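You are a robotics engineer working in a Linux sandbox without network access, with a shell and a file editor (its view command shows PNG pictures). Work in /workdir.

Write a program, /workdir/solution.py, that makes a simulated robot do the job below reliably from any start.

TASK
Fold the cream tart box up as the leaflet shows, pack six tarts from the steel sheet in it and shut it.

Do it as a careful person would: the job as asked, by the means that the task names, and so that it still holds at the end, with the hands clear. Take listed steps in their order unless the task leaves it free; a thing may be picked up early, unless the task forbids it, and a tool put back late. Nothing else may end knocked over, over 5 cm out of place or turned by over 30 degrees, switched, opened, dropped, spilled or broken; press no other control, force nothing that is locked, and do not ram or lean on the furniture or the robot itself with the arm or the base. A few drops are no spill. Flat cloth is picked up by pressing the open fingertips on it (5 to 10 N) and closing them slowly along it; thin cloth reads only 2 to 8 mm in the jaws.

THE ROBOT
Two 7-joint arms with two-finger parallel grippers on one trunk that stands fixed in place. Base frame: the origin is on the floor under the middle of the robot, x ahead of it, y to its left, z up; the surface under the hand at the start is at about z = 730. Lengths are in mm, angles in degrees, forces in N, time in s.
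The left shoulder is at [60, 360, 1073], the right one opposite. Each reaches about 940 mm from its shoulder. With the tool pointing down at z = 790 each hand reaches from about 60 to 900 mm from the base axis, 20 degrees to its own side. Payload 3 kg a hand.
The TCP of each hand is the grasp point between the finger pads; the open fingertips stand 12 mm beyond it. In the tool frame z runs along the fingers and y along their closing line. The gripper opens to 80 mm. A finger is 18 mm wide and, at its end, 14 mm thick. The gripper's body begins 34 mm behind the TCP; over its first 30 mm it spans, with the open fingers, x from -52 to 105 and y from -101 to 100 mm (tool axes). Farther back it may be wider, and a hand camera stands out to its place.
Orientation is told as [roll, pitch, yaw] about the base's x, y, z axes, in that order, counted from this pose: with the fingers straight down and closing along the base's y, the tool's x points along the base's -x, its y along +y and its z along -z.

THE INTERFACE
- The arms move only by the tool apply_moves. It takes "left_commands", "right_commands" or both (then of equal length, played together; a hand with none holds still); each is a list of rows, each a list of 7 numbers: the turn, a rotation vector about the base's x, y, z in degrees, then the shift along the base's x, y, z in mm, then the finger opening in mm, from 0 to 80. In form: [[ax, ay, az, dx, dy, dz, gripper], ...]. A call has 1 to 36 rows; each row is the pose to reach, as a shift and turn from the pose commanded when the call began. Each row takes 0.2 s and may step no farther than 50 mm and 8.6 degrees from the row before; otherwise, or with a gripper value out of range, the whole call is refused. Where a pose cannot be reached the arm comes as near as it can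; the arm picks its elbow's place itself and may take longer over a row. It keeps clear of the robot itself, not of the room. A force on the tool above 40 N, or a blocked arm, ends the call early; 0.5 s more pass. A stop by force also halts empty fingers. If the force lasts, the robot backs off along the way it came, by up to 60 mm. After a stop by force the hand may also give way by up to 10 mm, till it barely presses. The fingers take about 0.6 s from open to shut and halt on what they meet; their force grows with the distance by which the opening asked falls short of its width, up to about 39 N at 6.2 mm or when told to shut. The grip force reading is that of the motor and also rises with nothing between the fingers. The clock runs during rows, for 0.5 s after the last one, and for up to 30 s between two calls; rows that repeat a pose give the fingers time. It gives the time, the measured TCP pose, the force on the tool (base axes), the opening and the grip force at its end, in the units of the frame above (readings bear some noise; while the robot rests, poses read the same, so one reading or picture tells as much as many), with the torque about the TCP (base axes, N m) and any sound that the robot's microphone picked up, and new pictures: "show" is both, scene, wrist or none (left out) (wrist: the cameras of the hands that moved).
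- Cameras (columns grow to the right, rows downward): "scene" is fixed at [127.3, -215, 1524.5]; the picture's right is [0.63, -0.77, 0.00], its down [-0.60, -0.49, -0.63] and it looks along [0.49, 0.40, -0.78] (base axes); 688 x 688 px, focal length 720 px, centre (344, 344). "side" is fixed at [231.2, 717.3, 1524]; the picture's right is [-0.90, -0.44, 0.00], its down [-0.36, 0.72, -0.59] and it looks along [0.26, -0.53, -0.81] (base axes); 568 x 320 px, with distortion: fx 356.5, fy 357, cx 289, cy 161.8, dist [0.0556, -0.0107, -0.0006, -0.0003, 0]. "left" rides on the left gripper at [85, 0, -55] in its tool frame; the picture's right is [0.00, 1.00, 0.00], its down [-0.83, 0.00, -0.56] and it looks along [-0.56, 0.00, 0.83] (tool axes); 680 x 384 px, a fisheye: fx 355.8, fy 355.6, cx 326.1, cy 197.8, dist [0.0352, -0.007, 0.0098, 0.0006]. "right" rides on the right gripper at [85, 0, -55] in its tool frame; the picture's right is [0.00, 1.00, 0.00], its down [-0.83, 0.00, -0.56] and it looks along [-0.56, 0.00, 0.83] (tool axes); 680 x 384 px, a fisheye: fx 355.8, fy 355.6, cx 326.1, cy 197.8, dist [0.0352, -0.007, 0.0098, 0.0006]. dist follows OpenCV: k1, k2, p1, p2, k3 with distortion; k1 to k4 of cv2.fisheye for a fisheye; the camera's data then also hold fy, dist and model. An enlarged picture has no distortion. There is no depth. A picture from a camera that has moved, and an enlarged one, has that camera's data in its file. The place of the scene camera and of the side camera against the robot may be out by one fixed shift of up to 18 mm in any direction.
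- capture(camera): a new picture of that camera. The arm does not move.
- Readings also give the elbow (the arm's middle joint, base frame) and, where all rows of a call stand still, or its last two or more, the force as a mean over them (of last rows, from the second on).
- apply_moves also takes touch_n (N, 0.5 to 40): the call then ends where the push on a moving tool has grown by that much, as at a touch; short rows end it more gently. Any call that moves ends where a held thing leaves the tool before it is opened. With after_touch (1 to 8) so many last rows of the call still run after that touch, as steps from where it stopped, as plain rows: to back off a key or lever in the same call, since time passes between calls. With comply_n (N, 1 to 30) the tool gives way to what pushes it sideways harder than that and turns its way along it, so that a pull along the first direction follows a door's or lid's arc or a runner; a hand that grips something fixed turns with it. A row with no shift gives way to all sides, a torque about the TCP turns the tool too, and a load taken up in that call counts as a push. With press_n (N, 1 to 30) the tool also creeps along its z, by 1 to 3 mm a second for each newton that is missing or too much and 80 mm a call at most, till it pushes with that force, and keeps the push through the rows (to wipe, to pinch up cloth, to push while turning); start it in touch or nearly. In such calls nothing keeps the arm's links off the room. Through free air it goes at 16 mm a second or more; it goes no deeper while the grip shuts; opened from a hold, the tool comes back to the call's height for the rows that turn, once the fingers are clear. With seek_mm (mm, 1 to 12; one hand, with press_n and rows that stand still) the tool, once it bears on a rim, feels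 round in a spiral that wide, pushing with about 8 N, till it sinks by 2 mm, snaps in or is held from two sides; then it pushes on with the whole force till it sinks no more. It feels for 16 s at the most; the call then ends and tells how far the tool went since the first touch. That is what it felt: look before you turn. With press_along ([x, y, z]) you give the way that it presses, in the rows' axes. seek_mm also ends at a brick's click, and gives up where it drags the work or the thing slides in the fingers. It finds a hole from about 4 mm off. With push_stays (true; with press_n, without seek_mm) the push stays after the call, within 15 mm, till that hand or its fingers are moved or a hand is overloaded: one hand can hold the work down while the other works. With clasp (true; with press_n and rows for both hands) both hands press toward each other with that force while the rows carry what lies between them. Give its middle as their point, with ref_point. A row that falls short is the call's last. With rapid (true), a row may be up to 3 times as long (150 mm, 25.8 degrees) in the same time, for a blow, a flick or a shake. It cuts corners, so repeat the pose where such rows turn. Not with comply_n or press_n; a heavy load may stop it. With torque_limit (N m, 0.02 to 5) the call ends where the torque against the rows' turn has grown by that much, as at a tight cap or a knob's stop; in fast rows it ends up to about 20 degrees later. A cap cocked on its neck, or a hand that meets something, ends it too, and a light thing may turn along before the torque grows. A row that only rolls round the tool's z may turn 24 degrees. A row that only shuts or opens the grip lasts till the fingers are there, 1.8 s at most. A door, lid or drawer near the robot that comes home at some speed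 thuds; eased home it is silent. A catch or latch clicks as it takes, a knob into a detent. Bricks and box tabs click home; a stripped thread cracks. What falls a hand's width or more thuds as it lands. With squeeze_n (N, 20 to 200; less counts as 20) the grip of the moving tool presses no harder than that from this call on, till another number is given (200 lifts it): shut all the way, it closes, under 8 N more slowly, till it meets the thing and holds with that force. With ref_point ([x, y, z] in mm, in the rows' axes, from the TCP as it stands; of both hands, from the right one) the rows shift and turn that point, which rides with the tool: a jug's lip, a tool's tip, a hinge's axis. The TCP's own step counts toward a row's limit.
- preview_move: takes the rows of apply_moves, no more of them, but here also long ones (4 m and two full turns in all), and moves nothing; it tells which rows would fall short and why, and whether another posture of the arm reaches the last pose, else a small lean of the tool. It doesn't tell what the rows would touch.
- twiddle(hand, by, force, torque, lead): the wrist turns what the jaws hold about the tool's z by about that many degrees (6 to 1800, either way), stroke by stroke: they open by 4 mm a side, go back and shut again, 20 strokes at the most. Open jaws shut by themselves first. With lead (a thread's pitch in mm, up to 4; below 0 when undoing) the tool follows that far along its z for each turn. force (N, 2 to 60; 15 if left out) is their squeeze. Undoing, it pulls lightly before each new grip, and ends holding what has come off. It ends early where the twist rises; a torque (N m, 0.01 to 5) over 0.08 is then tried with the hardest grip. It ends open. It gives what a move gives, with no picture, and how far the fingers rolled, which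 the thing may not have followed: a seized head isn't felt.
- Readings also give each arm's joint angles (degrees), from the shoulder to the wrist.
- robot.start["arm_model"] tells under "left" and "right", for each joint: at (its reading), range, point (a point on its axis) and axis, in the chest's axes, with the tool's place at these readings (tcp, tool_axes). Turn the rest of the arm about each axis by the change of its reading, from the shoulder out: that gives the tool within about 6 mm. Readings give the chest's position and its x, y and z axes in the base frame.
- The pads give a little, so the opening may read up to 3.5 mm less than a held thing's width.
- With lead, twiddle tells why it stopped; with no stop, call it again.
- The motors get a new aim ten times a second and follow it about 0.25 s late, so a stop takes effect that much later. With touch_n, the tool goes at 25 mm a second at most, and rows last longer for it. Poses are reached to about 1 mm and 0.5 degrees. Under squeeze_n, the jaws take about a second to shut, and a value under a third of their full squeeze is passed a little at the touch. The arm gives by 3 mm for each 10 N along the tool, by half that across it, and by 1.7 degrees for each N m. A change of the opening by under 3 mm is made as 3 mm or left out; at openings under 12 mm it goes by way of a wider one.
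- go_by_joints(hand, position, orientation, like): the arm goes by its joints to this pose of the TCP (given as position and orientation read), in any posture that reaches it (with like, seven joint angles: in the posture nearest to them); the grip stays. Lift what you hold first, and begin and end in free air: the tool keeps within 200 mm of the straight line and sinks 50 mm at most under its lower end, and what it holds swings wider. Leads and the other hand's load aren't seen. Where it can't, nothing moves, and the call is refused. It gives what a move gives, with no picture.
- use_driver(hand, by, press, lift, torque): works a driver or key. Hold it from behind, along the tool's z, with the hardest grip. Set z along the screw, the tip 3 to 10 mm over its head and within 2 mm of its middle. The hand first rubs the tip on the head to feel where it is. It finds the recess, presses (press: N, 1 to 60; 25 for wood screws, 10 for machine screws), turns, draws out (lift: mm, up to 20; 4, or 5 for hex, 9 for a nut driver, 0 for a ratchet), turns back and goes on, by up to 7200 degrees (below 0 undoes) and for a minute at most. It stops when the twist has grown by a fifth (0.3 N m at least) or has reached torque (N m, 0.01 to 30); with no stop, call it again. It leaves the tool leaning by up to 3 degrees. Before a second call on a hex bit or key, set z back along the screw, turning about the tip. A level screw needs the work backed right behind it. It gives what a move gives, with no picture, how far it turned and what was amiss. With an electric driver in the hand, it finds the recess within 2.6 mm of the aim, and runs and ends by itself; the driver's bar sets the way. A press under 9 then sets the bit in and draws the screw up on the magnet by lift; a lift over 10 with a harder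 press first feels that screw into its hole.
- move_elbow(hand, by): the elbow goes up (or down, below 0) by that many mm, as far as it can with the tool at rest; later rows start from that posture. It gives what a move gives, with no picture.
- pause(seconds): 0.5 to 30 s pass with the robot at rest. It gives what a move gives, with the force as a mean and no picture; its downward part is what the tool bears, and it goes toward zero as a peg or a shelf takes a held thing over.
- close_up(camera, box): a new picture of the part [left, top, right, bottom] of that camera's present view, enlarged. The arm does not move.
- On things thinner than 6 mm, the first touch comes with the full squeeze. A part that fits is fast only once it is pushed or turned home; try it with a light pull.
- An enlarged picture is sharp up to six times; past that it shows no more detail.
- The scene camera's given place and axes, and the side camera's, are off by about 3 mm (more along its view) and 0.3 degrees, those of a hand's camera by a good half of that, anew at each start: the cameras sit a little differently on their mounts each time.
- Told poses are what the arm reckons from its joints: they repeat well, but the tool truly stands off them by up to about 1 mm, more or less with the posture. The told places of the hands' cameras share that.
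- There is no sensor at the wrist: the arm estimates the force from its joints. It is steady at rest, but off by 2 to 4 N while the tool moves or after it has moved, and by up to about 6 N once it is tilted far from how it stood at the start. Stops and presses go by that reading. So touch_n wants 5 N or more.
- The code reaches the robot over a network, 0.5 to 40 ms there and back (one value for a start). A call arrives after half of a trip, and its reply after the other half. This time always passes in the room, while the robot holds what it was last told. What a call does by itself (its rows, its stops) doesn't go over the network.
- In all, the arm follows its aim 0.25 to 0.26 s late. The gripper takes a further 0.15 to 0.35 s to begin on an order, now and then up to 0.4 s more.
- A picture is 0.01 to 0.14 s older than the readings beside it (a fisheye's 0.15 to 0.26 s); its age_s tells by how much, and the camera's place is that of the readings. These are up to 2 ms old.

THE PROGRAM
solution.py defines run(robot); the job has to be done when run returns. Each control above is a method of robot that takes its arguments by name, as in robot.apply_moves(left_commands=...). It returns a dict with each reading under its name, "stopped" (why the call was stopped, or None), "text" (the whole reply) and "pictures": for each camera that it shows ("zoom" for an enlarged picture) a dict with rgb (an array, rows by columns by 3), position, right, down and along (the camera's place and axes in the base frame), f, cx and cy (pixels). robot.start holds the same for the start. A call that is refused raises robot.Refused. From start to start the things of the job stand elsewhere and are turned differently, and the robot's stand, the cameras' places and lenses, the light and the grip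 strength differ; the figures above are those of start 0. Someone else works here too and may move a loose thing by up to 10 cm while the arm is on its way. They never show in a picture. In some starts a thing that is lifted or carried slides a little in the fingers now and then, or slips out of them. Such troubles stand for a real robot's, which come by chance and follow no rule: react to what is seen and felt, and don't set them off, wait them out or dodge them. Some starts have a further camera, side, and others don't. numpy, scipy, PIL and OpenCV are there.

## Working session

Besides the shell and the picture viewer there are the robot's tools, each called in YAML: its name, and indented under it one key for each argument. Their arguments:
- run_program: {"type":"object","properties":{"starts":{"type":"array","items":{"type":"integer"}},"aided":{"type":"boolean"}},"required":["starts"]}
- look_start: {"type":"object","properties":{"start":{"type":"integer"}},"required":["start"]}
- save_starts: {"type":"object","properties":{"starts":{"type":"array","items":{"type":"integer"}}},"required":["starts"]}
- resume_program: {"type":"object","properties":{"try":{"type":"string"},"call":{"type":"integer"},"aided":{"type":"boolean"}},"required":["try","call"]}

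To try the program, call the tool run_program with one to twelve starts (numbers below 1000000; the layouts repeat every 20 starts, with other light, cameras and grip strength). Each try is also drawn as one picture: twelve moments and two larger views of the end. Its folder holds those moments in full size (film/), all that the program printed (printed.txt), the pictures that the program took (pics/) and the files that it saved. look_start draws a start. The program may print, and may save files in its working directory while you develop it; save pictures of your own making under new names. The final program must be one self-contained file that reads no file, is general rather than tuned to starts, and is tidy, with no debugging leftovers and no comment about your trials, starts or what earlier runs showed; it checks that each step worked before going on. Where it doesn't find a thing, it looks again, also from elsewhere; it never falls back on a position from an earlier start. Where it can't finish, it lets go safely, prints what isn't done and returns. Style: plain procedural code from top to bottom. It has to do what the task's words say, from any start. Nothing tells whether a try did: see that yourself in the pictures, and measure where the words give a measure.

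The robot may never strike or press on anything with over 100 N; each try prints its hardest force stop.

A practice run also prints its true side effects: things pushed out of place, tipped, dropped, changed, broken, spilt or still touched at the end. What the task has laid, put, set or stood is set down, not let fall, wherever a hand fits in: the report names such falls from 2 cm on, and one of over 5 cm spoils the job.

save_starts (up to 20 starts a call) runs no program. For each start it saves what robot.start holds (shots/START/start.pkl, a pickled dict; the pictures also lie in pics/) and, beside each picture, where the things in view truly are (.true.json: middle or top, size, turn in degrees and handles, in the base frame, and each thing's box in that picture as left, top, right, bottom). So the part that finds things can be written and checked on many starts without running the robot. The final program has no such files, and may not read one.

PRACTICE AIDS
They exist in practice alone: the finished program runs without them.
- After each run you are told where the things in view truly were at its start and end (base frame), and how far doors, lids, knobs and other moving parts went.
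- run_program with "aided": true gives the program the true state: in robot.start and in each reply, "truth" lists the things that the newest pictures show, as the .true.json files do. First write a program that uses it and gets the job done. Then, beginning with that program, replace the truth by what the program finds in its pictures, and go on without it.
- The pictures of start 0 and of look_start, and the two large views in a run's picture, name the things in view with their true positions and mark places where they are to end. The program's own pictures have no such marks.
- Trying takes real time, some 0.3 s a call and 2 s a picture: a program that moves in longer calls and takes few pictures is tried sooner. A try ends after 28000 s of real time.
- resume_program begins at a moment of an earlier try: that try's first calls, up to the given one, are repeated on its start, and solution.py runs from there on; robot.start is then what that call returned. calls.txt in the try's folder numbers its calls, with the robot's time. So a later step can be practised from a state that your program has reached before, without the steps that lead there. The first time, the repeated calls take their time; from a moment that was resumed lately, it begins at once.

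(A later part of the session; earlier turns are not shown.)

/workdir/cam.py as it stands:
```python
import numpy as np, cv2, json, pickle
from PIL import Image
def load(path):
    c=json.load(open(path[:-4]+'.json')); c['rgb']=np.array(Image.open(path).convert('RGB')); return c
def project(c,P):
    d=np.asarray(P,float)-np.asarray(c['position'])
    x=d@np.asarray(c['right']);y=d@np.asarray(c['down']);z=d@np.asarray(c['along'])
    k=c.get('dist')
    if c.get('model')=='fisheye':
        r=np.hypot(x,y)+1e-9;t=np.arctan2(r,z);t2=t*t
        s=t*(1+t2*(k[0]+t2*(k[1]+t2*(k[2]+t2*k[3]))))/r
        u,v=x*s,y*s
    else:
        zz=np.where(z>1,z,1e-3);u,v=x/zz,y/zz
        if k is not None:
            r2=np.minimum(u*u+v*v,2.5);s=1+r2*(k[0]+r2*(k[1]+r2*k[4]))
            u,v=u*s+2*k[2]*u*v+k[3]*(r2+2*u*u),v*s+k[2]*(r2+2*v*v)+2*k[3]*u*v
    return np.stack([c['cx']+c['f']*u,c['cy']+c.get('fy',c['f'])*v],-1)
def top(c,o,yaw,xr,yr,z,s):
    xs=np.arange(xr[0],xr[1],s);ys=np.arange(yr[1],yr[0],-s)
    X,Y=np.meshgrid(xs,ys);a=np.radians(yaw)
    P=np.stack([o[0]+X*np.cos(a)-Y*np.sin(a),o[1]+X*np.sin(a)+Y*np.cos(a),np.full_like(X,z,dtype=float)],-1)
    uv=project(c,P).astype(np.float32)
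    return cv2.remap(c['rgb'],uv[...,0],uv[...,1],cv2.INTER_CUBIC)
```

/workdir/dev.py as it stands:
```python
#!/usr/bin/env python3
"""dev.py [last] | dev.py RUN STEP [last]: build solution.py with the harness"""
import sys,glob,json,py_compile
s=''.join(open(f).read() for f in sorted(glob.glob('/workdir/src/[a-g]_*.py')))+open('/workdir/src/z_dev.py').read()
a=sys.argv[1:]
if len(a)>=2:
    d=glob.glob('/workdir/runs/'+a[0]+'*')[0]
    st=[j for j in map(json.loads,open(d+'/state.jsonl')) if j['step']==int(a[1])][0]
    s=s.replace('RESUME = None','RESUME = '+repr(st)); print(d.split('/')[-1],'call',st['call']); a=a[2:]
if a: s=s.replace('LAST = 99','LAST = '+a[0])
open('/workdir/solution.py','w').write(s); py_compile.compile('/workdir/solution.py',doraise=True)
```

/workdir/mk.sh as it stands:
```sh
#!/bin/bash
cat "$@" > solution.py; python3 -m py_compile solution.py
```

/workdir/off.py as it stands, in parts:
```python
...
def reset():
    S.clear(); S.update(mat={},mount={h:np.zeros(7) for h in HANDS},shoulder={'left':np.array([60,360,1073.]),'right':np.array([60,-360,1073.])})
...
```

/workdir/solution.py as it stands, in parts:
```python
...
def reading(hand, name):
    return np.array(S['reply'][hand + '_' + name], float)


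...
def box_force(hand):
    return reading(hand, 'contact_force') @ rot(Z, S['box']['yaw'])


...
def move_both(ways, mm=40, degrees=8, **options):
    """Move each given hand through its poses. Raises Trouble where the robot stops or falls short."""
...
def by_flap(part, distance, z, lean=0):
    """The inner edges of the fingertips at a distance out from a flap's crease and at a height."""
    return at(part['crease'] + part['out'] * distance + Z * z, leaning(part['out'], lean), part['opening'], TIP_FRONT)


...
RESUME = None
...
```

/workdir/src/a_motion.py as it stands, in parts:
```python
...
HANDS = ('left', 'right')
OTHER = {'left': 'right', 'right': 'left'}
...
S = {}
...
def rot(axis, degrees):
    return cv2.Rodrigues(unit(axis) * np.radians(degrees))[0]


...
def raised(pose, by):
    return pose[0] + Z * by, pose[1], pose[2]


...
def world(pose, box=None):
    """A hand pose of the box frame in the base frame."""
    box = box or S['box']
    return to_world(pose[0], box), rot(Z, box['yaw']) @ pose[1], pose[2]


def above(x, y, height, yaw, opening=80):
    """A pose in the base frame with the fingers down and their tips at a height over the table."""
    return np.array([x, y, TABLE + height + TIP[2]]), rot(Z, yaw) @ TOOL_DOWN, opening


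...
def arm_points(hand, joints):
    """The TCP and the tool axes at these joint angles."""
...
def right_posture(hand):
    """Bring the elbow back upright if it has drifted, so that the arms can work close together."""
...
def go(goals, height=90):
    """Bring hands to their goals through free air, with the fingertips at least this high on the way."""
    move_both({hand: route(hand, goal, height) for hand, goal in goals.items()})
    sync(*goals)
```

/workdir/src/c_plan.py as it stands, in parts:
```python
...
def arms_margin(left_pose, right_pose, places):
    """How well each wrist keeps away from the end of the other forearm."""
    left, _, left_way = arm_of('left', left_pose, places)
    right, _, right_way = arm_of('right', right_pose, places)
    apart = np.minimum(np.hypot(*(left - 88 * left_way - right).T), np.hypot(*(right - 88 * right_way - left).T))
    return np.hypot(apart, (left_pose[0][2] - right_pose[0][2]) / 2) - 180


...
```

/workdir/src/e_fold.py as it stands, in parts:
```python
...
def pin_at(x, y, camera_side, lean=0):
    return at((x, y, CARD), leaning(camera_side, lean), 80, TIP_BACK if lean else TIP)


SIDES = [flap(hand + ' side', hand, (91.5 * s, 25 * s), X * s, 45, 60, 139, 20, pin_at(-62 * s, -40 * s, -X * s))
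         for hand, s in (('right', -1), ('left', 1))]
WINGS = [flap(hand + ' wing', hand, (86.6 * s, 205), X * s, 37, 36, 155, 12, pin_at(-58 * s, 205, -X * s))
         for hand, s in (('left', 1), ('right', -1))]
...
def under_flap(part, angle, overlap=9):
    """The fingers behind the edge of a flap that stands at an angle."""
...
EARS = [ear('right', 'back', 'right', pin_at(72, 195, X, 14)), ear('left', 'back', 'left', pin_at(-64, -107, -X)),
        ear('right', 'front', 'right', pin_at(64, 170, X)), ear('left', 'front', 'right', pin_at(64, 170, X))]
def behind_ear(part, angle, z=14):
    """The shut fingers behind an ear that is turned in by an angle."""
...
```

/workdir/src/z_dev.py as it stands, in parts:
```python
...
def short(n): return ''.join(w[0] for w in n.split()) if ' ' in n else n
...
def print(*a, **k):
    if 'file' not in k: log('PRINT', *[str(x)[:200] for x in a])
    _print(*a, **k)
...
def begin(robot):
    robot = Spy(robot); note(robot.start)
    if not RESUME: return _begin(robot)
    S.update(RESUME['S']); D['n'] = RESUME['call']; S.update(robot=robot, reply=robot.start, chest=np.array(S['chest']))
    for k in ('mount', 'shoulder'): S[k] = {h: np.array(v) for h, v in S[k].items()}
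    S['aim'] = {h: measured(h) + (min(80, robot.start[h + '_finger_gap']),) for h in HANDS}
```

```bash
cd /workdir; sed -n '/^28 /,/^41 /p;/^48 /,/^61 /p;/^101 /,/^105 /p' runs/065_start26/moves.txt | sed 's/  */ /g; s/\[ /[/g; s/ \]/]/g'| cut -c1-190; echo; sed -n '/^42 /,/^49 /p;/^66 /,/^68 /p' runs/065_start25/moves.txt | sed 's/  */ /g; s/\[ /[/g; s/ \]/]/g'| cut -c1-190; grep -v "  fit" runs/065_start20/log.txt | head -16 | cut -c1-200
```

```text
28 41.8 press_down L* [62.1 40.1 6.4] F [0.7 2.1 -0.3] g80.0/0.1 q3 1 | R [-150.3 -23.9 74.7] F [1.6 -0.5 1.9] g60.0/0.1 q3 -2 | 
29 43.3 press_down L* [62.1 40. 2.9] F [-2.1 5.5 17.5] g79.8/0.0 q3 1 | R [-150.7 -23.8 74.9] F [1.6 -0.5 1.9] g60.0/0.1 q3 -2 | 
30 44.2 press_down L* [62.2 39.9 2.8] F [-3.2 6.9 22.9] g79.8/0.1 q3 1 | R [-150.7 -23.7 75.] F [1.6 -0.6 1.8] g60.0/0.0 q3 -2 | 
31 45.7 skim_height L [62.2 39.8 2.8] F [-3.2 6.7 23.2] g79.8/0.2 q3 1 | R* [-150.4 -25. 2.6] F [1.2 1.2 1.5] g60.0/0.0 q3 -1 | 
32 47.7 skim_height L [62.3 39.7 2.8] F [-2.8 6.3 22.4] g79.8/0.0 q3 1 | R* [-150.5 -25.3 0.5] F [0.4 0.4 4.8] g60.0/0.0 q3 -1 | 
33 48.8 skim_height L [62.3 39.7 2.8] F [-2.7 6.2 22.5] g79.8/0.1 q3 1 | R* [-150.9 -24.9 1.6] F [0.7 0.6 0.8] g60.0/0.0 q3 -1 | 
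34 50.7 fold_flap L [66.3 39.4 2.9] F [6.1 1.6 18.3] g79.8/0.1 q3 0 | R* [-141.8 -26.6 0.8] F [-14.3 -2.7 6.8] g59.7/0.0 q3 -1 | 
35 53.8 fold_flap L [67.6 39.5 2.8] F [11.5 1.8 17.2] g80.0/0.1 q3 0 | R* [-131. -26.8 24.9] F [-16.8 -3.3 7.5] g59.8/0.0 q3 -4 | 
36 56.5 fold_flap L [66.6 38.8 3.1] F [7.6 0.4 18.7] g80.0/0.1 q3 0 | R* [-150.4 -25.2 5.2] F [2.2 1.1 2.2] g60.0/0.0 q3 -4 | 
37 62.1 fold_flap L [66.2 38.8 3.1] F [6.4 0.2 19.3] g80.0/0.1 q3 0 | R* [-74.2 -25.2 24.5] F [1.3 -1. 2.1] g60.0/0.1 q3 -4 | 
39 85.3 fold_flap L [65.4 38.4 2.8] F [4.7 -0.3 19.5] g80.0/0.1 q3 0 | R* [-126.9 -25.6 75.8] F [1.6 0.2 1.9] g60.0/0.0 q3 -1 | 
40 86.6 lift_off L* [62.4 40.3 6.4] F [-0.5 -1.1 -0.4] g80.0/0.1 q3 1 | R [-126.4 -25.7 75.5] F [1.8 0.1 1.7] g60.0/0.1 q3 -1 | 
41 87.9 lift_off L* [61.8 40.9 82.5] F [-1.2 -1.1 -0.9] g80.0/0.0 q3 3 | R [-126.3 -25.6 75.4] F [1.6 0. 1.5] g60.0/0.1 q3 -1 | 
48 96.2 press_down L* [61.5 40.1 6.3] F [0.6 -0.6 1.6] g80.0/0.0 q3 2 | R [-150.7 -25.2 75.3] F [1. 1.1 1.7] g60.0/0.1 q3 -1 | 
49 97.7 press_down L* [62.1 39.9 3.] F [-4.1 2.2 17.3] g79.9/0.1 q3 1 | R [-151. -25. 75.4] F [0.7 0.9 1.7] g60.0/0.2 q3 -1 | 
50 98.6 press_down L* [62.2 39.9 2.9] F [-5.6 4.3 25.6] g79.9/0.1 q3 1 | R [-151.1 -24.6 75.4] F [0.7 0.9 1.7] g60.0/0.1 q3 -1 | 
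51 100.1 skim_height L [62.2 39.8 2.9] F [-5.6 4.1 26.] g79.9/0.0 q3 1 | R* [-150.4 -24.9 3.5] F [0.8 -0.1 1.2] g60.0/0.2 q3 -1 | 
52 102.0 skim_height L [62.3 39.8 2.9] F [-4.8 3.9 24.8] g79.9/0.0 q3 1 | R* [-150.8 -24.5 0.6] F [-1.7 -0.4 6.] g60.0/0.0 q3 -0 | 
53 103.2 skim_height L [62.4 39.7 2.9] F [-5.2 3.7 25.2] g79.9/0.1 q3 1 | R* [-151. -24.3 1.8] F [0.8 0.4 0.9] g60.0/0.1 q3 -1 | 
54 105.1 fold_flap L [65.2 39.2 2.8] F [3.7 3.6 23.1] g79.9/0.1 q3 0 | R* [-141.7 -26.1 0.9] F [-14.9 -3.5 5.6] g60.1/0.9 q3 -1 | 
55 108.2 fold_flap L [65.6 39.2 2.8] F [4.5 3.3 22.9] g79.9/0.1 q3 0 | R* [-127.3 -25.9 24.] F [-6.3 -1.4 2.6] g60.0/0.1 q3 -5 | 
56 110.9 fold_flap L [65.6 39.2 2.8] F [4.4 3. 22.5] g79.9/0.0 q3 0 | R* [-150. -24.7 5.2] F [0.1 0.8 0.3] g60.0/0.1 q3 -5 | 
57 116.5 fold_flap L [65.6 39.1 2.8] F [4.1 3. 23.2] g79.9/0.1 q3 0 | R* [-73.8 -24.5 26.5] F [-0.3 0.6 5.7] g60.0/0.0 q3 -4 | 
59 139.6 fold_flap L [65.4 38.9 2.8] F [3.2 2.4 24.1] g80.0/0.1 q3 0 | R* [-126. -25. 75.7] F [0.3 0.1 1.4] g60.0/0.0 q3 -2 | 
60 140.9 lift_off L* [62.1 40.1 7.3] F [1.4 -1.8 -0.5] g80.0/0.0 q3 1 | R [-125.9 -25. 75.6] F [0.8 0. 0.9] g60.0/0.1 q3 -2 | 
61 142.2 lift_off L* [61.4 40.9 83.2] F [0.5 -1.3 -2.] g80.0/0.1 q3 3 | R [-125.7 -25. 75.6] F [0.9 0.1 1.] g60.0/0.0 q3 -2 | 
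101 225.6 press_down L* [62.9 194.1 7.7] F [-2. -2. 0.4] g79.9/0.1 q3 -9 | R [-117.2 116.1 76.6] F [1.3 0.6 0.8] g0.0/24.5 q3 -4 | 
102 227.1 press_down L* [63.3 194.4 4.8] F [-5.8 2. 24.5] g79.8/0.0 q3 -8 | R [-117.5 116.1 76.8] F [1.6 0.7 0.9] g0.0/24.7 q3 -4 | 
103 227.9 press_down L* [63.3 194.4 4.8] F [-5.7 1.9 24.4] g79.8/0.0 q3 -8 | R [-117.5 116.1 76.8] F [1.6 0.7 0.8] g0.0/24.3 q3 -4 | 
104 229.4 fold_ear L [63.3 194.4 4.8] F [-5.8 1.5 24.6] g79.8/0.1 q3 -8 | R* [-116.8 116.1 10.7] F [-0.3 0.5 1.3] g0.0/24.8 q3 -5 | 
105 232.1 fold_ear L [63.3 194.3 4.8] F [-5.4 1.7 24.2] g79.8/0.1 q3 -8 | R* [-58.1 95.6 14.4] F [0.1 0.7 0.6] g0.0/24.3 q3 4 | 

42 63.1 skim_height L [61.4 39.7 3.1] F [-4.2 6.3 23.4] g79.7/0.0 q3 -1 | R* [-151.5 -24.2 2.8] F [-1.3 1. 0.1] g60.5/0.0 q3 2 | 
43 65.0 skim_height L [61.5 39.5 3.1] F [-3.5 6.1 22.5] g79.7/0.1 q3 -1 | R* [-151.2 -23.9 0.4] F [-1.4 1.9 6.5] g60.5/0.2 q3 2 | 
44 66.1 skim_height L [61.5 39.5 3.1] F [-3.9 6.3 23.4] g79.7/0.2 q3 -1 | R* [-151.5 -23.9 0.5] F [0.3 1.1 -0.6] g60.5/0.1 q3 2 | 
45 68.0 fold_flap L [64.4 39.1 3.3] F [3.2 5.5 20.1] g79.7/0.1 q3 -1 | R* [-142.3 -25. 1.2] F [-15. -1.3 4.7] g60.5/0.6 q3 2 | 
46 71.2 fold_flap L [65.7 38.6 3.3] F [5.5 4.3 19.8] g79.7/0.1 q3 -1 | R* [-124.8 -24.6 24.2] F [-1.7 2.8 -0.4] g60.5/0.0 q3 -15 | 
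47 73.9 fold_flap L [65.5 38.5 3.3] F [5.6 3.8 19.1] g79.7/0.1 q3 -1 | R* [-150.6 -24.4 5.3] F [-0.6 1.2 -0.7] g60.5/0.1 q3 -16 | 
48 78.6 fold_flap L [65.3 38.4 3.3] F [4.6 3.8 19.5] g79.7/0.0 q3 -1 | R* [-90.2 -24.1 33.8] F [-1.3 1.5 -1.5] g60.5/0.2 q3 -12 | 
50 101.6 fold_flap L [64.7 38.3 3.] F [3.6 4.2 19.5] g79.7/0.0 q3 -1 | R* [-143.6 -24.5 84.6] F [-0.3 2. -2.1] g60.5/0.0 q3 0 | 
51 102.9 lift_off L* [61.6 39.9 6.8] F [-0.2 1.5 -1.5] g79.7/0.1 q3 -1 | R [-143.2 -24.3 84.7] F [0.4 1.9 -1.5] g60.5/0.0 q3 0 | 
52 104.2 lift_off L* [62. 40. 83.1] F [1. 1. -1.1] g79.7/0.1 q3 -4 | R [-143.3 -24.4 84.7] F [0.3 1.6 -1.3] g60.5/0.1 q3 0 | 
53 108.0 go L* [76.7 171.5 280.3] F [0.5 0.5 -1.3] g79.7/0.0 q3 -6 | R* [-86.3 -54.1 290.] F [-1.8 1.5 -1.4] g80.0/0.0 q3 2 | 
56 112.0 go L* [62.1 39.4 74.5] F [0.6 1.4 0.3] g79.7/0.0 q3 -8 | R* [-151.7 -25.3 74.3] F [-0.7 1.8 0.1] g60.1/0.2 q3 0 | 
59 113.6 press_down L* [62.4 40.2 5.8] F [-1.2 1.3 0.5] g79.7/0.1 q3 -1 | R [-151.7 -25.3 74.4] F [-1.1 0.9 0.1] g60.1/0.0 q3 0 | 
60 115.1 press_down L* [62.2 40.5 2.9] F [-4.6 5.5 21.4] g79.7/0.5 q3 -1 | R [-151.2 -25.2 74.7] F [-0.8 0.2 0.7] g60.1/0.0 q3 0 | 
61 115.8 press_down L* [62.2 40.5 2.9] F [-5.1 6. 24.3] g79.7/0.2 q3 -1 | R [-151.5 -25.1 74.8] F [-0.7 0.1 0.8] g60.1/0.0 q3 0 | 
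62 117.4 skim_height L [62.2 40.4 2.9] F [-5.1 6.1 24.4] g79.7/0.2 q3 -1 | R* [-149.7 -24.4 3.] F [-2.4 2.3 1.4] g60.1/0.2 q3 -0 | 
63 119.3 skim_height L [62.3 40.4 2.9] F [-4.8 5.9 24.] g79.7/0.0 q3 -1 | R* [-149.8 -24. 0.5] F [-2. 2.8 2.7] g60.5/0.8 q3 0 | 
64 120.4 skim_height L [62.3 40.4 2.9] F [-4.8 5.9 24.] g79.7/0.3 q3 -1 | R* [-150. -23.9 1.6] F [-0.1 1.1 -1.6] g60.1/0.0 q3 -0 | 
65 122.3 fold_flap L [64.7 39.7 3.] F [1.4 5.2 22.] g79.7/0.4 q3 -2 | R* [-142.6 -25.1 0.8] F [-18.3 -0.5 5.1] g60.5/0.4 q3 0 | 
66 125.4 fold_flap L [65.7 39.7 2.9] F [3.8 4.5 21.1] g80.0/0.8 q3 -2 | R* [-126.9 -24.9 24.9] F [-11.6 -2. 1.9] g60.1/0.5 q3 -15 | 
66 125.4 fold_flap L [65.7 39.7 2.9] F [3.8 4.5 21.1] g80.0/0.8 q3 -2 | R* [-126.9 -24.9 24.9] F [-11.6 -2. 1.9] g60.1/0.5 q3 -15 | 
67 128.1 fold_flap L [65.7 39.6 2.9] F [3.4 4.4 21.] g80.0/0.8 q3 -2 | R* [-149.8 -24.6 6.] F [0.2 0.8 -1.9] g60.1/0.1 q3 -16 | 
67 128.1 fold_flap L [65.7 39.6 2.9] F [3.4 4.4 21.] g80.0/0.8 q3 -2 | R* [-149.8 -24.6 6.] F [0.2 0.8 -1.9] g60.1/0.1 q3 -16 | 
68 132.9 fold_flap L [65.6 39.5 2.9] F [3.2 4.3 21.3] g80.0/0.8 q3 -2 | R* [-93.5 -24. 35.4] F [-5.6 2.7 -0.1] g60.1/0.0 q3 -13 | 
68 132.9 fold_flap L [65.6 39.5 2.9] F [3.2 4.3 21.3] g80.0/0.8 q3 -2 | R* [-93.5 -24. 35.4] F [-5.6 2.7 -0.1] g60.1/0.0 q3 -13 | 
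69 135.8 let_go L* [61.6 41. 92.2] F [0.6 1.6 -1.8] g79.7/0.1 q3 -7 | R* [-92.2 -25. 99.9] F [-2. 2.5 -0.7] g60.1/0.1 q3 -15 | 
70 139.3 go L* [72.7 172.9 272.2] F [-0.1 -0.1 -1.8] g79.7/0.1 q3 -8 | R* [-71. -53.9 279.8] F [-0.9 1.5 -2.7] g80.0/0.0 q3 -9 | 
74 144.4 go L* [118.1 100.4 73.1] F [1.1 1.6 -1.5] g0.0/33.2 q3 -16 | R* [-118.1 -103.3 72.9] F [-0.9 0.1 -1.4] g0.0/29.4 q3 -3 | 
77 146.1 slide L* [118.3 99.6 6.7] F [0.4 1.5 -1.2] g0.0/33.5 q3 -6 | R* [-117.9 -102. 7.2] F [-3.3 2.7 2.] g0.0/28.4 q3 -2 | 
78 147.4 slide L* [118.3 99.8 3.4] F [-1.1 2.1 8.] g0.0/33.4 q3 -5 | R* [-118.2 -102. 3.5] F [-5.3 1.2 7.8] g0.0/28.9 q3 -2 | 
79 148.9 slide L* [93.9 100. 3.4] F [-0.4 1.5 -1.5] g0.0/33.3 q3 -4 | R* [-141.5 -103.3 3.8] F [-0.8 1.6 -0.4] g9.9/0.0 q3 -2 | 
80 152.3 let_go L* [94.1 99.5 99.5] F [0.9 0.8 -1.6] g0.0/32.9 q3 -17 | R* [-141.2 -103.8 99.7] F [-0.5 0.2 -0.9] g27.9/0.1 q3 -2 | 
81 155.8 go L* [76.7 171.2 279.9] F [1.1 0.4 -1.3] g80.0/0.0 q3 -9 | R* [-72.8 -53.1 280.] F [-2.7 -0.5 -1.2] g80.0/0.0 q3 4 | 
85 158.9 go L* [76.6 171.7 280.3] F [1.1 0.7 -0.8] g80.0/0.0 q3 0 | R* [-72.8 -53.1 280.] F [-2.3 0.1 -1.2] g80.0/0.0 q3 4 | 
88 161.3 go L* [86.1 163.4 279.5] F [0.8 0.4 -0.1] g80.0/0.1 q3 0 | R* [-82.9 -47.2 279.7] F [-0.4 -0.5 -1.] g80.0/0.0 q3 5 | 
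91 164.0 go L* [86.1 162.9 280.7] F [0.4 0.5 -0.8] g80.0/0.2 q3 0 | R* [-82.6 -47.3 280.1] F [0.3 0. -1.6] g80.0/0.1 q3 5 | 
94 166.5 let_go L* [86.1 162.9 280.6] F [0.4 0.5 -0.7] g80.0/0.2 q3 0 | R* [-82.7 -47.3 280.1] F [0.3 0. -1.7] g80.0/0.0 q3 5 | 
   0     0 STEP 0 survey 
  12    16   survey (540.6 283.4 -22.3)  TRUE (540 284 -22 t0)  edge 390.0 wall 832.0 leaflet [748. 196.   2.] [554.9 -15.8] [147.9  76.8] {'left': array([-0.5,  2.6,  5.7,  0. , -0. ,  0.2,  0.1]), '
  12    16 STEP 1 do_flap right side
  12    16   slide to [526. 266.  54.]
  28    44   located moved 84.6 (535.6 270.5 32.5)  | TRUE (535 271 33 t0) 
  28    44   slide to [526. 266.  54.]
  39    60   located moved 11.7 (527.7 268.1 51.4)  | TRUE (526 269 52 t0) 
  39    60   room 16
  59   114   located moved 1.8 (529.0 268.8 51.7) rs=7 | TRUE (528 269 52 t0) rs=8
  59   114   room 16
  79   168   located moved 1.3 (529.9 269.4 51.8) rs=78 | TRUE (529 270 52 t0) rs=79
  79   168 STEP 2 do_flap left side
  79   168   room 8
  99   223   located moved 1.5 (529.6 269.8 52.3) rs=78 ls=80 | TRUE (529 271 52 t0) lbe=-1 rs=79 lfe=-1 ls=81
  99   223 STEP 3 do_ear right back ear
  99   223   room 6
```

```bash
cd /workdir; cat > src/t_guard.py <<'E'
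def run(robot):
    import re,json
    begin(robot)
    def preview(W):
        args={}
        for h,P in W.items():
            p0,r0,_=S['aim'][h]
            args[h+'_commands']=[np.r_[Rotation.from_matrix(R@r0.T).as_rotvec(degrees=True),p-p0,g].tolist() for p,R,g in P]
        t=robot.preview_move(**args)['text']
        m=re.findall(r'(left|right) hand would fall short.*?\(row (\d+): (.*?); short',t)
        return sorted((int(r),h,w) for h,r,w in m)
    go({'left':above(480,330,290,-120),'right':above(440,-50,290,60)},270)
    for h in HANDS: right_posture(h)
    st={}
    for p in SIDES+WINGS:
        for a in (60,100,p['top']): st['%s %d'%(p['name'],a)]={p['hand']:under_flap(p,a),OTHER[p['hand']]:p['pin']}
    for n,pin in (('72,195,14',pin_at(72,195,X,14)),('64,107',pin_at(64,107,X)),('64,170',pin_at(64,170,X)),('72,140,14',pin_at(72,140,X,14)),('20,250,Y',pin_at(20,250,Y))):
        for a in (50,90): st['rbe %s %d'%(n,a)]={'right':behind_ear(EARS[0],a),'left':pin}
    out=[]
    for name,s in st.items():
        line=[]
        wing='wing' in name
        for c in ((410,200),(440,130),(500,240),(540,160)) if not wing else ((520,160),(560,280),(640,240)):
            ys=np.arange(100,31,-2.) if wing else np.arange(74,5,-2.)
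            W={h:[world(q,dict(x=c[0],y=c[1],yaw=y)) for y in ys] for h,q in s.items()}
            W={h:[raised(P[0],100)]+P for h,P in W.items()}
            m=preview(W)
            if m:
                y=ys[max(0,m[0][0]-2)]; why='' if 'other arm' in m[0][2] else '('+m[0][2][-18:]+')'
                mm=arms_margin(s['left'],s['right'],np.array([[*c,y]]))[0]
                line.append('%d%s:%+.0f%s'%(y,m[0][1][0],mm,why)); out.append((name,c,y,why,m[0][0]))
            else: line.append('ok')
        print(name,*line)
    json.dump(out,open('guard.json','w'))
E
./mk.sh src/[a-g]_*.py src/t_guard.py
```

```text
(no output)
```

run_program:
  starts: [25]
  aided: true

```text
start 25: the program ran to its end; ended at 8 s after 85 calls; force stops 0; side effects: none; picture: runs/066_start25/film.png
truly, at the start (base frame, mm): cream tart box middle [411.0, 174.0, 731.0], turned -2.0 degrees; tart middle [553.0, -94.0, 744.0], turned -74.0 degrees; cream tart box inside top [412.0, 176.0, 733.0], turned -2.0 degrees; tart middle [409.0, -72.0, 744.0], turned 26.0 degrees; tart middle [397.0, -145.0, 744.0], turned 1.0 degrees; tart middle [470.0, -156.0, 744.0], turned -49.0 degrees; tart middle [481.0, -83.0, 744.0], turned -24.0 degrees; tart middle [542.0, -167.0, 744.0], turned -99.0 degrees; cream tart box right side middle [526.0, 171.0, 731.0], turned to 0.0 degrees (shut 90.0, open 0.0); cream tart box right back ear middle [528.0, 270.0, 731.0], turned to 0.0 degrees (shut 90.0, open 0.0); cream tart box right front ear middle [522.0, 69.0, 731.0], turned to -0.0 degrees (shut 90.0, open 0.0); leaflet middle [703.0, 292.0, 863.0], turned -96.0 degrees; cream tart box back wall middle [414.0, 274.0, 731.0], turned to -0.0 degrees (shut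 90.0, open 0.0); cream tart box front wall middle [409.0, 75.0, 731.0], turned to -0.0 degrees (shut 90.0, open 0.0); cream tart box wall top middle [408.0, 49.0, 731.0], turned to -0.0 degrees (shut 90.0, open 0.0); basket middle [455.0, -375.0, 748.0], turned -90.0 degrees
truly, at the end (base frame, mm): cream tart box middle [411.0, 174.0, 731.0], turned -2.0 degrees; tart middle [553.0, -94.0, 744.0], turned -74.0 degrees; cream tart box inside top [412.0, 176.0, 733.0], turned -2.0 degrees; tart middle [409.0, -72.0, 744.0], turned 26.0 degrees; tart middle [397.0, -145.0, 744.0], turned 1.0 degrees; tart middle [470.0, -156.0, 744.0], turned -49.0 degrees; tart middle [481.0, -83.0, 744.0], turned -24.0 degrees; tart middle [542.0, -167.0, 744.0], turned -99.0 degrees; cream tart box right lid wing middle [521.0, 367.0, 731.0], turned to 0.0 degrees (shut 90.0, open 0.0); cream tart box lid middle [417.0, 368.0, 731.0], turned to 0.0 degrees (shut 90.0, open 0.0); steel sheet middle [475.0, -119.0, 734.0], turned 81.0 degrees; leaflet middle [703.0, 292.0, 863.0], turned -96.0 degrees; cream tart box right back ear middle [528.0, 270.0, 731.0], turned to 0.0 degrees (shut 90.0, open 0.0); cream tart box inner wall middle [407.0, 24.0, 731.0], turned to 0.0 degrees (shut 90.0, open 0.0); cream tart box back wall middle [414.0, 274.0, 731.0], turned to -0.0 degrees (shut 90.0, open 0.0); cream tart box wall top middle [408.0, 49.0, 731.0], turned to -0.0 degrees (shut 90.0, open 0.0)
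truly, parts that move: cream tart box right side turns from 90 (shut) to 0 (open) degrees: 0 at the start, 0 to 0 on the way, 0 at the end; cream tart box right back ear turns from 90 (shut) to 0 (open) degrees: 0 at the start, 0 to 0 on the way, 0 at the end; cream tart box right front ear turns from 90 (shut) to 0 (open) degrees: -0 at the start, -0 to -0 on the way, -0 at the end; cream tart box back wall turns from 90 (shut) to 0 (open) degrees: -0 at the start, -0 to -0 on the way, -0 at the end; cream tart box front wall turns from 90 (shut) to 0 (open) degrees: -0 at the start, -0 to -0 on the way, -0 at the end; cream tart box wall top turns from 90 (shut) to 0 (open) degrees: -0 at the start, -0 to -0 on the way, -0 at the end; cream tart box right lid wing turns from 90 (shut) to 0 (open) degrees: 0 at the start, 0 to 0 on the way, 0 at the end; cream tart box lid turns from 90 (shut) to 0 (open) degrees: 0 at the start, 0 to 0 on the way, 0 at the end
right side 60 ok ok ok ok
right side 100 ok ok ok ok
right side 139 ok ok ok ok
left side 60 ok ok ok ok
left side 100 ok ok ok ok
left side 139 ok ok ok ok
left wing 60 100l:+98(s at the shoulder)) 46r:-28(e arm is stretched) 46r:-21(e arm is stretched)
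left wing 100 100l:+83(s at the shoulder)) 100l:+50 46r:-39(e arm is stretched)
left wing 155 100l:+66 100l:+36 46r:-58(e arm is stretched)
right wing 60 ok ok ok
right wing 100 ok 100l:+73(s at the shoulder)) ok
right wing 155 ok 100l:+52(s at the shoulder)) 32r:-70(e arm is stretched)
rbe 72,195,14 50 74l:+104(s at the shoulder)) 74l:+129(s at the shoulder)) ok ok
rbe 72,195,14 90 74l:+60(s at the shoulder)) 74l:+80(s at the shoulder)) 10r:-44 ok
rbe 64,107 50 74l:+40 ok 10r:-58 ok
rbe 64,107 90 74l:-21(t the robot's body) 16l:-102 ok 24l:-99
rbe 64,170 50 74l:+69(s at the shoulder)) 74l:+85 ok ok
rbe 64,170 90 74l:+26 74l:+34 74l:+14 ok
rbe 72,140,14 50 74l:+83(s at the shoulder)) ok ok ok
rbe 72,140,14 90 74l:+25 74l:+42 10r:-75 8r:-68
rbe 20,250,Y 50 74l:+99(s at the shoulder)) 74l:+93(s at the shoulder)) 74l:+88 66r:+89
rbe 20,250,Y 90 74l:+40(s at the shoulder)) 74l:+33(s at the shoulder)) 74l:+33(s at the shoulder)) 74l:+24(t the robot's body)
```

```bash
cd /workdir; ./dev.py 065_start25 1; cat >> solution.py <<'E'
def run(robot):
    RESUME['call']=67; begin(robot); S['box']=dict(x=410.7,y=202.0,yaw=33.3); part=SIDES[0]
    S['aim']['right']=world(by_flap(part,50,7,15))
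    for angs in (np.r_[14:61:4],(67,73,79,85),(91,97,103),(109,115,121),(127,133,139)):
        try: move_both({'right':[world(under_flap(part,a)) for a in angs],'left':[S['aim']['left']]})
        except Trouble as t: print(t)
        print(angs[-1],reading('left','joint angles').round(),reading('right','joint angles').round(),box_force('left'),S['reply']['time'],[l[:120] for l in S['reply']['text'].split('\n') if 'short' in l])
    robot.capture(camera='scene'); robot.capture(camera='side')
E
```

```text
065_start25 call 12
```

resume_program:
  try: "065_start25"
  call: 67
  aided: true

```text
start 25: the program ran to its end; ended at 135 s after 7 calls; force stops 0; side effects: tart box is still touched; tart box back is still touched; tart box left side is still touched; picture: runs/067_start25/film.png
truly, at the start (base frame, mm): cream tart box middle [411.0, 174.0, 731.0], turned -2.0 degrees; tart middle [553.0, -94.0, 744.0], turned -74.0 degrees; cream tart box inside top [412.0, 176.0, 733.0], turned -2.0 degrees; tart middle [409.0, -72.0, 744.0], turned 26.0 degrees; tart middle [397.0, -145.0, 744.0], turned 1.0 degrees; tart middle [470.0, -156.0, 744.0], turned -49.0 degrees; tart middle [481.0, -83.0, 744.0], turned -24.0 degrees; tart middle [542.0, -167.0, 744.0], turned -99.0 degrees; cream tart box right side middle [526.0, 171.0, 731.0], turned to 0.0 degrees (shut 90.0, open 0.0); cream tart box right back ear middle [528.0, 270.0, 731.0], turned to 0.0 degrees (shut 90.0, open 0.0); cream tart box right front ear middle [522.0, 69.0, 731.0], turned to -0.0 degrees (shut 90.0, open 0.0); leaflet middle [703.0, 292.0, 863.0], turned -96.0 degrees; cream tart box back wall middle [414.0, 274.0, 731.0], turned to -0.0 degrees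 (shut 90.0, open 0.0); cream tart box front wall middle [409.0, 75.0, 731.0], turned to -0.0 degrees (shut 90.0, open 0.0); cream tart box wall top middle [408.0, 49.0, 731.0], turned to -0.0 degrees (shut 90.0, open 0.0); basket middle [455.0, -375.0, 748.0], turned -90.0 degrees
truly, at the end (base frame, mm): cream tart box middle [415.0, 203.0, 731.0], turned 34.0 degrees; tart middle [553.0, -94.0, 744.0], turned -74.0 degrees; cream tart box inside top [414.0, 204.0, 733.0], turned 34.0 degrees; tart middle [409.0, -72.0, 744.0], turned 26.0 degrees; tart middle [397.0, -145.0, 744.0], turned 1.0 degrees; tart middle [470.0, -156.0, 744.0], turned -49.0 degrees; tart middle [481.0, -83.0, 744.0], turned -24.0 degrees; tart middle [542.0, -167.0, 744.0], turned -99.0 degrees; cream tart box left side middle [341.0, 154.0, 754.0], turned to 97.5 degrees (shut 90.0, open 0.0); cream tart box right side middle [510.0, 266.0, 732.0], turned to 0.1 degrees (shut 90.0, open 0.0); cream tart box right back ear middle [455.0, 348.0, 732.0], turned to 0.1 degrees (shut 90.0, open 0.0); cream tart box left front ear middle [397.0, 69.0, 754.0], turned to 0.0 degrees (shut 90.0, open 0.0); cream tart box back wall middle [360.0, 285.0, 731.0], turned to 0.1 degrees (shut 90.0, open 0.0); cream tart box left back ear middle [286.0, 236.0, 754.0], turned to 0.1 degrees (shut 90.0, open 0.0); cream tart box front wall middle [470.0, 120.0, 732.0], turned to 0.1 degrees (shut 90.0, open 0.0); cream tart box wall top middle [484.0, 99.0, 732.0], turned to -0.0 degrees (shut 90.0, open 0.0)
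truly, parts that move: cream tart box right side turns from 90 (shut) to 0 (open) degrees: 0 at the start, 0 to 0.1 on the way, 0.1 at the end; cream tart box right back ear turns from 90 (shut) to 0 (open) degrees: 0 at the start, 0 to 0.1 on the way, 0.1 at the end; cream tart box right front ear turns from 90 (shut) to 0 (open) degrees: -0 at the start, -0 to 0.1 on the way, 0.1 at the end; cream tart box back wall turns from 90 (shut) to 0 (open) degrees: -0 at the start, -0 to 0.1 on the way, 0.1 at the end; cream tart box front wall turns from 90 (shut) to 0 (open) degrees: -0 at the start, -0 to 0.1 on the way, 0.1 at the end; cream tart box wall top turns from 90 (shut) to 0 (open) degrees: -0 at the start, -0 to -0 on the way, -0 at the end; cream tart box right lid wing turns from 90 (shut) to 0 (open) degrees: 0 at the start, 0 to 0.1 on the way, 0.1 at the end; cream tart box lid flap turns from 90 (shut) to 0 (open) degrees: 0 at the start, 0 to 0 on the way, -0 at the end
58 [  17.   24.   -2.  153.   10.    3. -140.] [ 78.  31. -15. 135.  -6.   2.  38.] [ 3.4  4.3 21.4] 131.1 []
85 [  17.   24.   -2.  153.   10.    3. -140.] [ 75.  32. -14. 132.  -6.   5.  36.] [ 3.   4.6 22. ] 132.4 []
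103 [  17.   24.   -2.  153.   10.    3. -140.] [ 74.  32. -13. 130.  -6.   5.  35.] [ 3.   3.8 21.4] 133.5 []
121 [  17.   24.   -2.  153.   10.    3. -140.] [ 74.  32. -13. 130.  -5.   5.  35.] [ 3.2  4.3 21.2] 134.4 ['right hand out of reach, approached as far as the arm can: row 2 (row 2: the arm would meet the other arm; short by 7.0 ']
a hand fell short of its aim
139 [  17.   24.   -2.  153.   10.    3. -140.] [ 74.  32. -13. 130.  -5.   5.  35.] [ 3.   4.2 21.3] 135.1 ['right hand out of reach, approached as far as the arm can: row 1 (row 1: the arm would meet the other arm; short by 4.0 ']
```

```bash
cd /workdir; cat > t7.py <<'E'
exec(open('off.py').read())
import pickle
st=pickle.load(open('shots/5/start.pkl','rb')); reset(); S['arms']=st['arm_model']; S['chest']=np.array(st['chest position'])
def fk(h,q):
    m=S['arms'][h]; P=np.array(list(m['point'])+[m['tcp']],float); A=np.array(m['axis'],float)
    for i in range(7):
        R=rot(A[i],q[i]-m['at'][i]); P[i+1:]=(P[i+1:]-P[i])@R.T+P[i]; A[i+1:]=A[i+1:]@R.T
    return P+S['chest'],A
print(S['arms']['left']['range'],S['arms']['right']['range'])
for h,q in (('left',[17,24,-2,153,10,3,-140]),('right',[74,32,-13,130,-5,5,35])):
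    P,A=fk(h,q); print(h,P[3:].round(),A[5]); p,R=arm_points(h,q); low,high=np.array(S['arms'][h]['range'],float).T
    for q5 in (-60,-35,0,35,60):
        r=least_squares(lambda j:np.r_[arm_points(h,j)[0]-p,300*Rotation.from_matrix(arm_points(h,j)[1]@R.T).as_rotvec(),j[4]-q5],q,bounds=(low,high)).x
        P,A=fk(h,r); print('  ',r.round(),'elbow',P[3].round(),'j6',P[5].round(),'j7',P[6].round())
E
python3 t7.py
```

```text
[[-164.0, 164.0], [-99.0, 99.0], [-164.0, 164.0], [6.0, 174.0], [-164.0, 164.0], [-33.0, 179.0], [-209.0, 119.0]] [[-164.0, 164.0], [-99.0, 99.0], [-164.0, 164.0], [6.0, 174.0], [-164.0, 164.0], [-33.0, 179.0], [-209.0, 119.0]]
left [[ 256.  303. 1328.]
 [ 356.  282.  949.]
 [ 356.  282.  949.]
 [ 444.  274.  842.]
 [ 444.  275.  742.]] [0.09 1.   0.  ]
   [-21.  28.  22. 148. -60.  12. -87.] elbow [ 272.  409. 1317.] j6 [397. 348. 949.] j7 [444. 274. 842.]
   [  -1.   25.    6.  151.  -35.    5. -106.] elbow [ 267.  355. 1326.] j6 [376. 329. 949.] j7 [444. 274. 842.]
   [  13.   24.   -1.  153.    0.    3. -132.] elbow [ 258.  314. 1328.] j6 [358. 293. 949.] j7 [444. 274. 842.]
   [  28.   25.   -8.  151.   35.    5. -159.] elbow [ 248.  273. 1325.] j6 [358. 253. 949.] j7 [444. 274. 842.]
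   [  48.   28.  -23.  148.   60.   12. -177.] elbow [ 229.  222. 1316.] j6 [369. 227. 949.] j7 [444. 274. 842.]
right [[ 143. -139. 1298.]
 [ 270.   22.  963.]
 [ 270.   22.  963.]
 [ 323.  119.  880.]
 [ 345.  135.  783.]] [-0.92  0.38 -0.15]
   [ 39.  33.  17. 125. -60.  16.  75.] elbow [ 233. -191. 1293.] j6 [329.  20. 976.] j7 [323. 119. 880.]
   [ 59.  31.  -3. 128. -35.   8.  58.] elbow [ 182. -159. 1300.] j6 [304.  16. 970.] j7 [323. 119. 880.]
   [ 76.  32. -14. 130.  -0.   5.  31.] elbow [ 137. -136. 1297.] j6 [265.  25. 962.] j7 [323. 119. 880.]
   [ 91.  35. -24. 128.  35.   8.   4.] elbow [  91. -115. 1286.] j6 [233.  50. 959.] j7 [323. 119. 880.]
   [106.  42. -37. 125.  60.  16. -13.] elbow [  39.  -96. 1264.] j6 [220.  73. 960.] j7 [323. 119. 880.]
```

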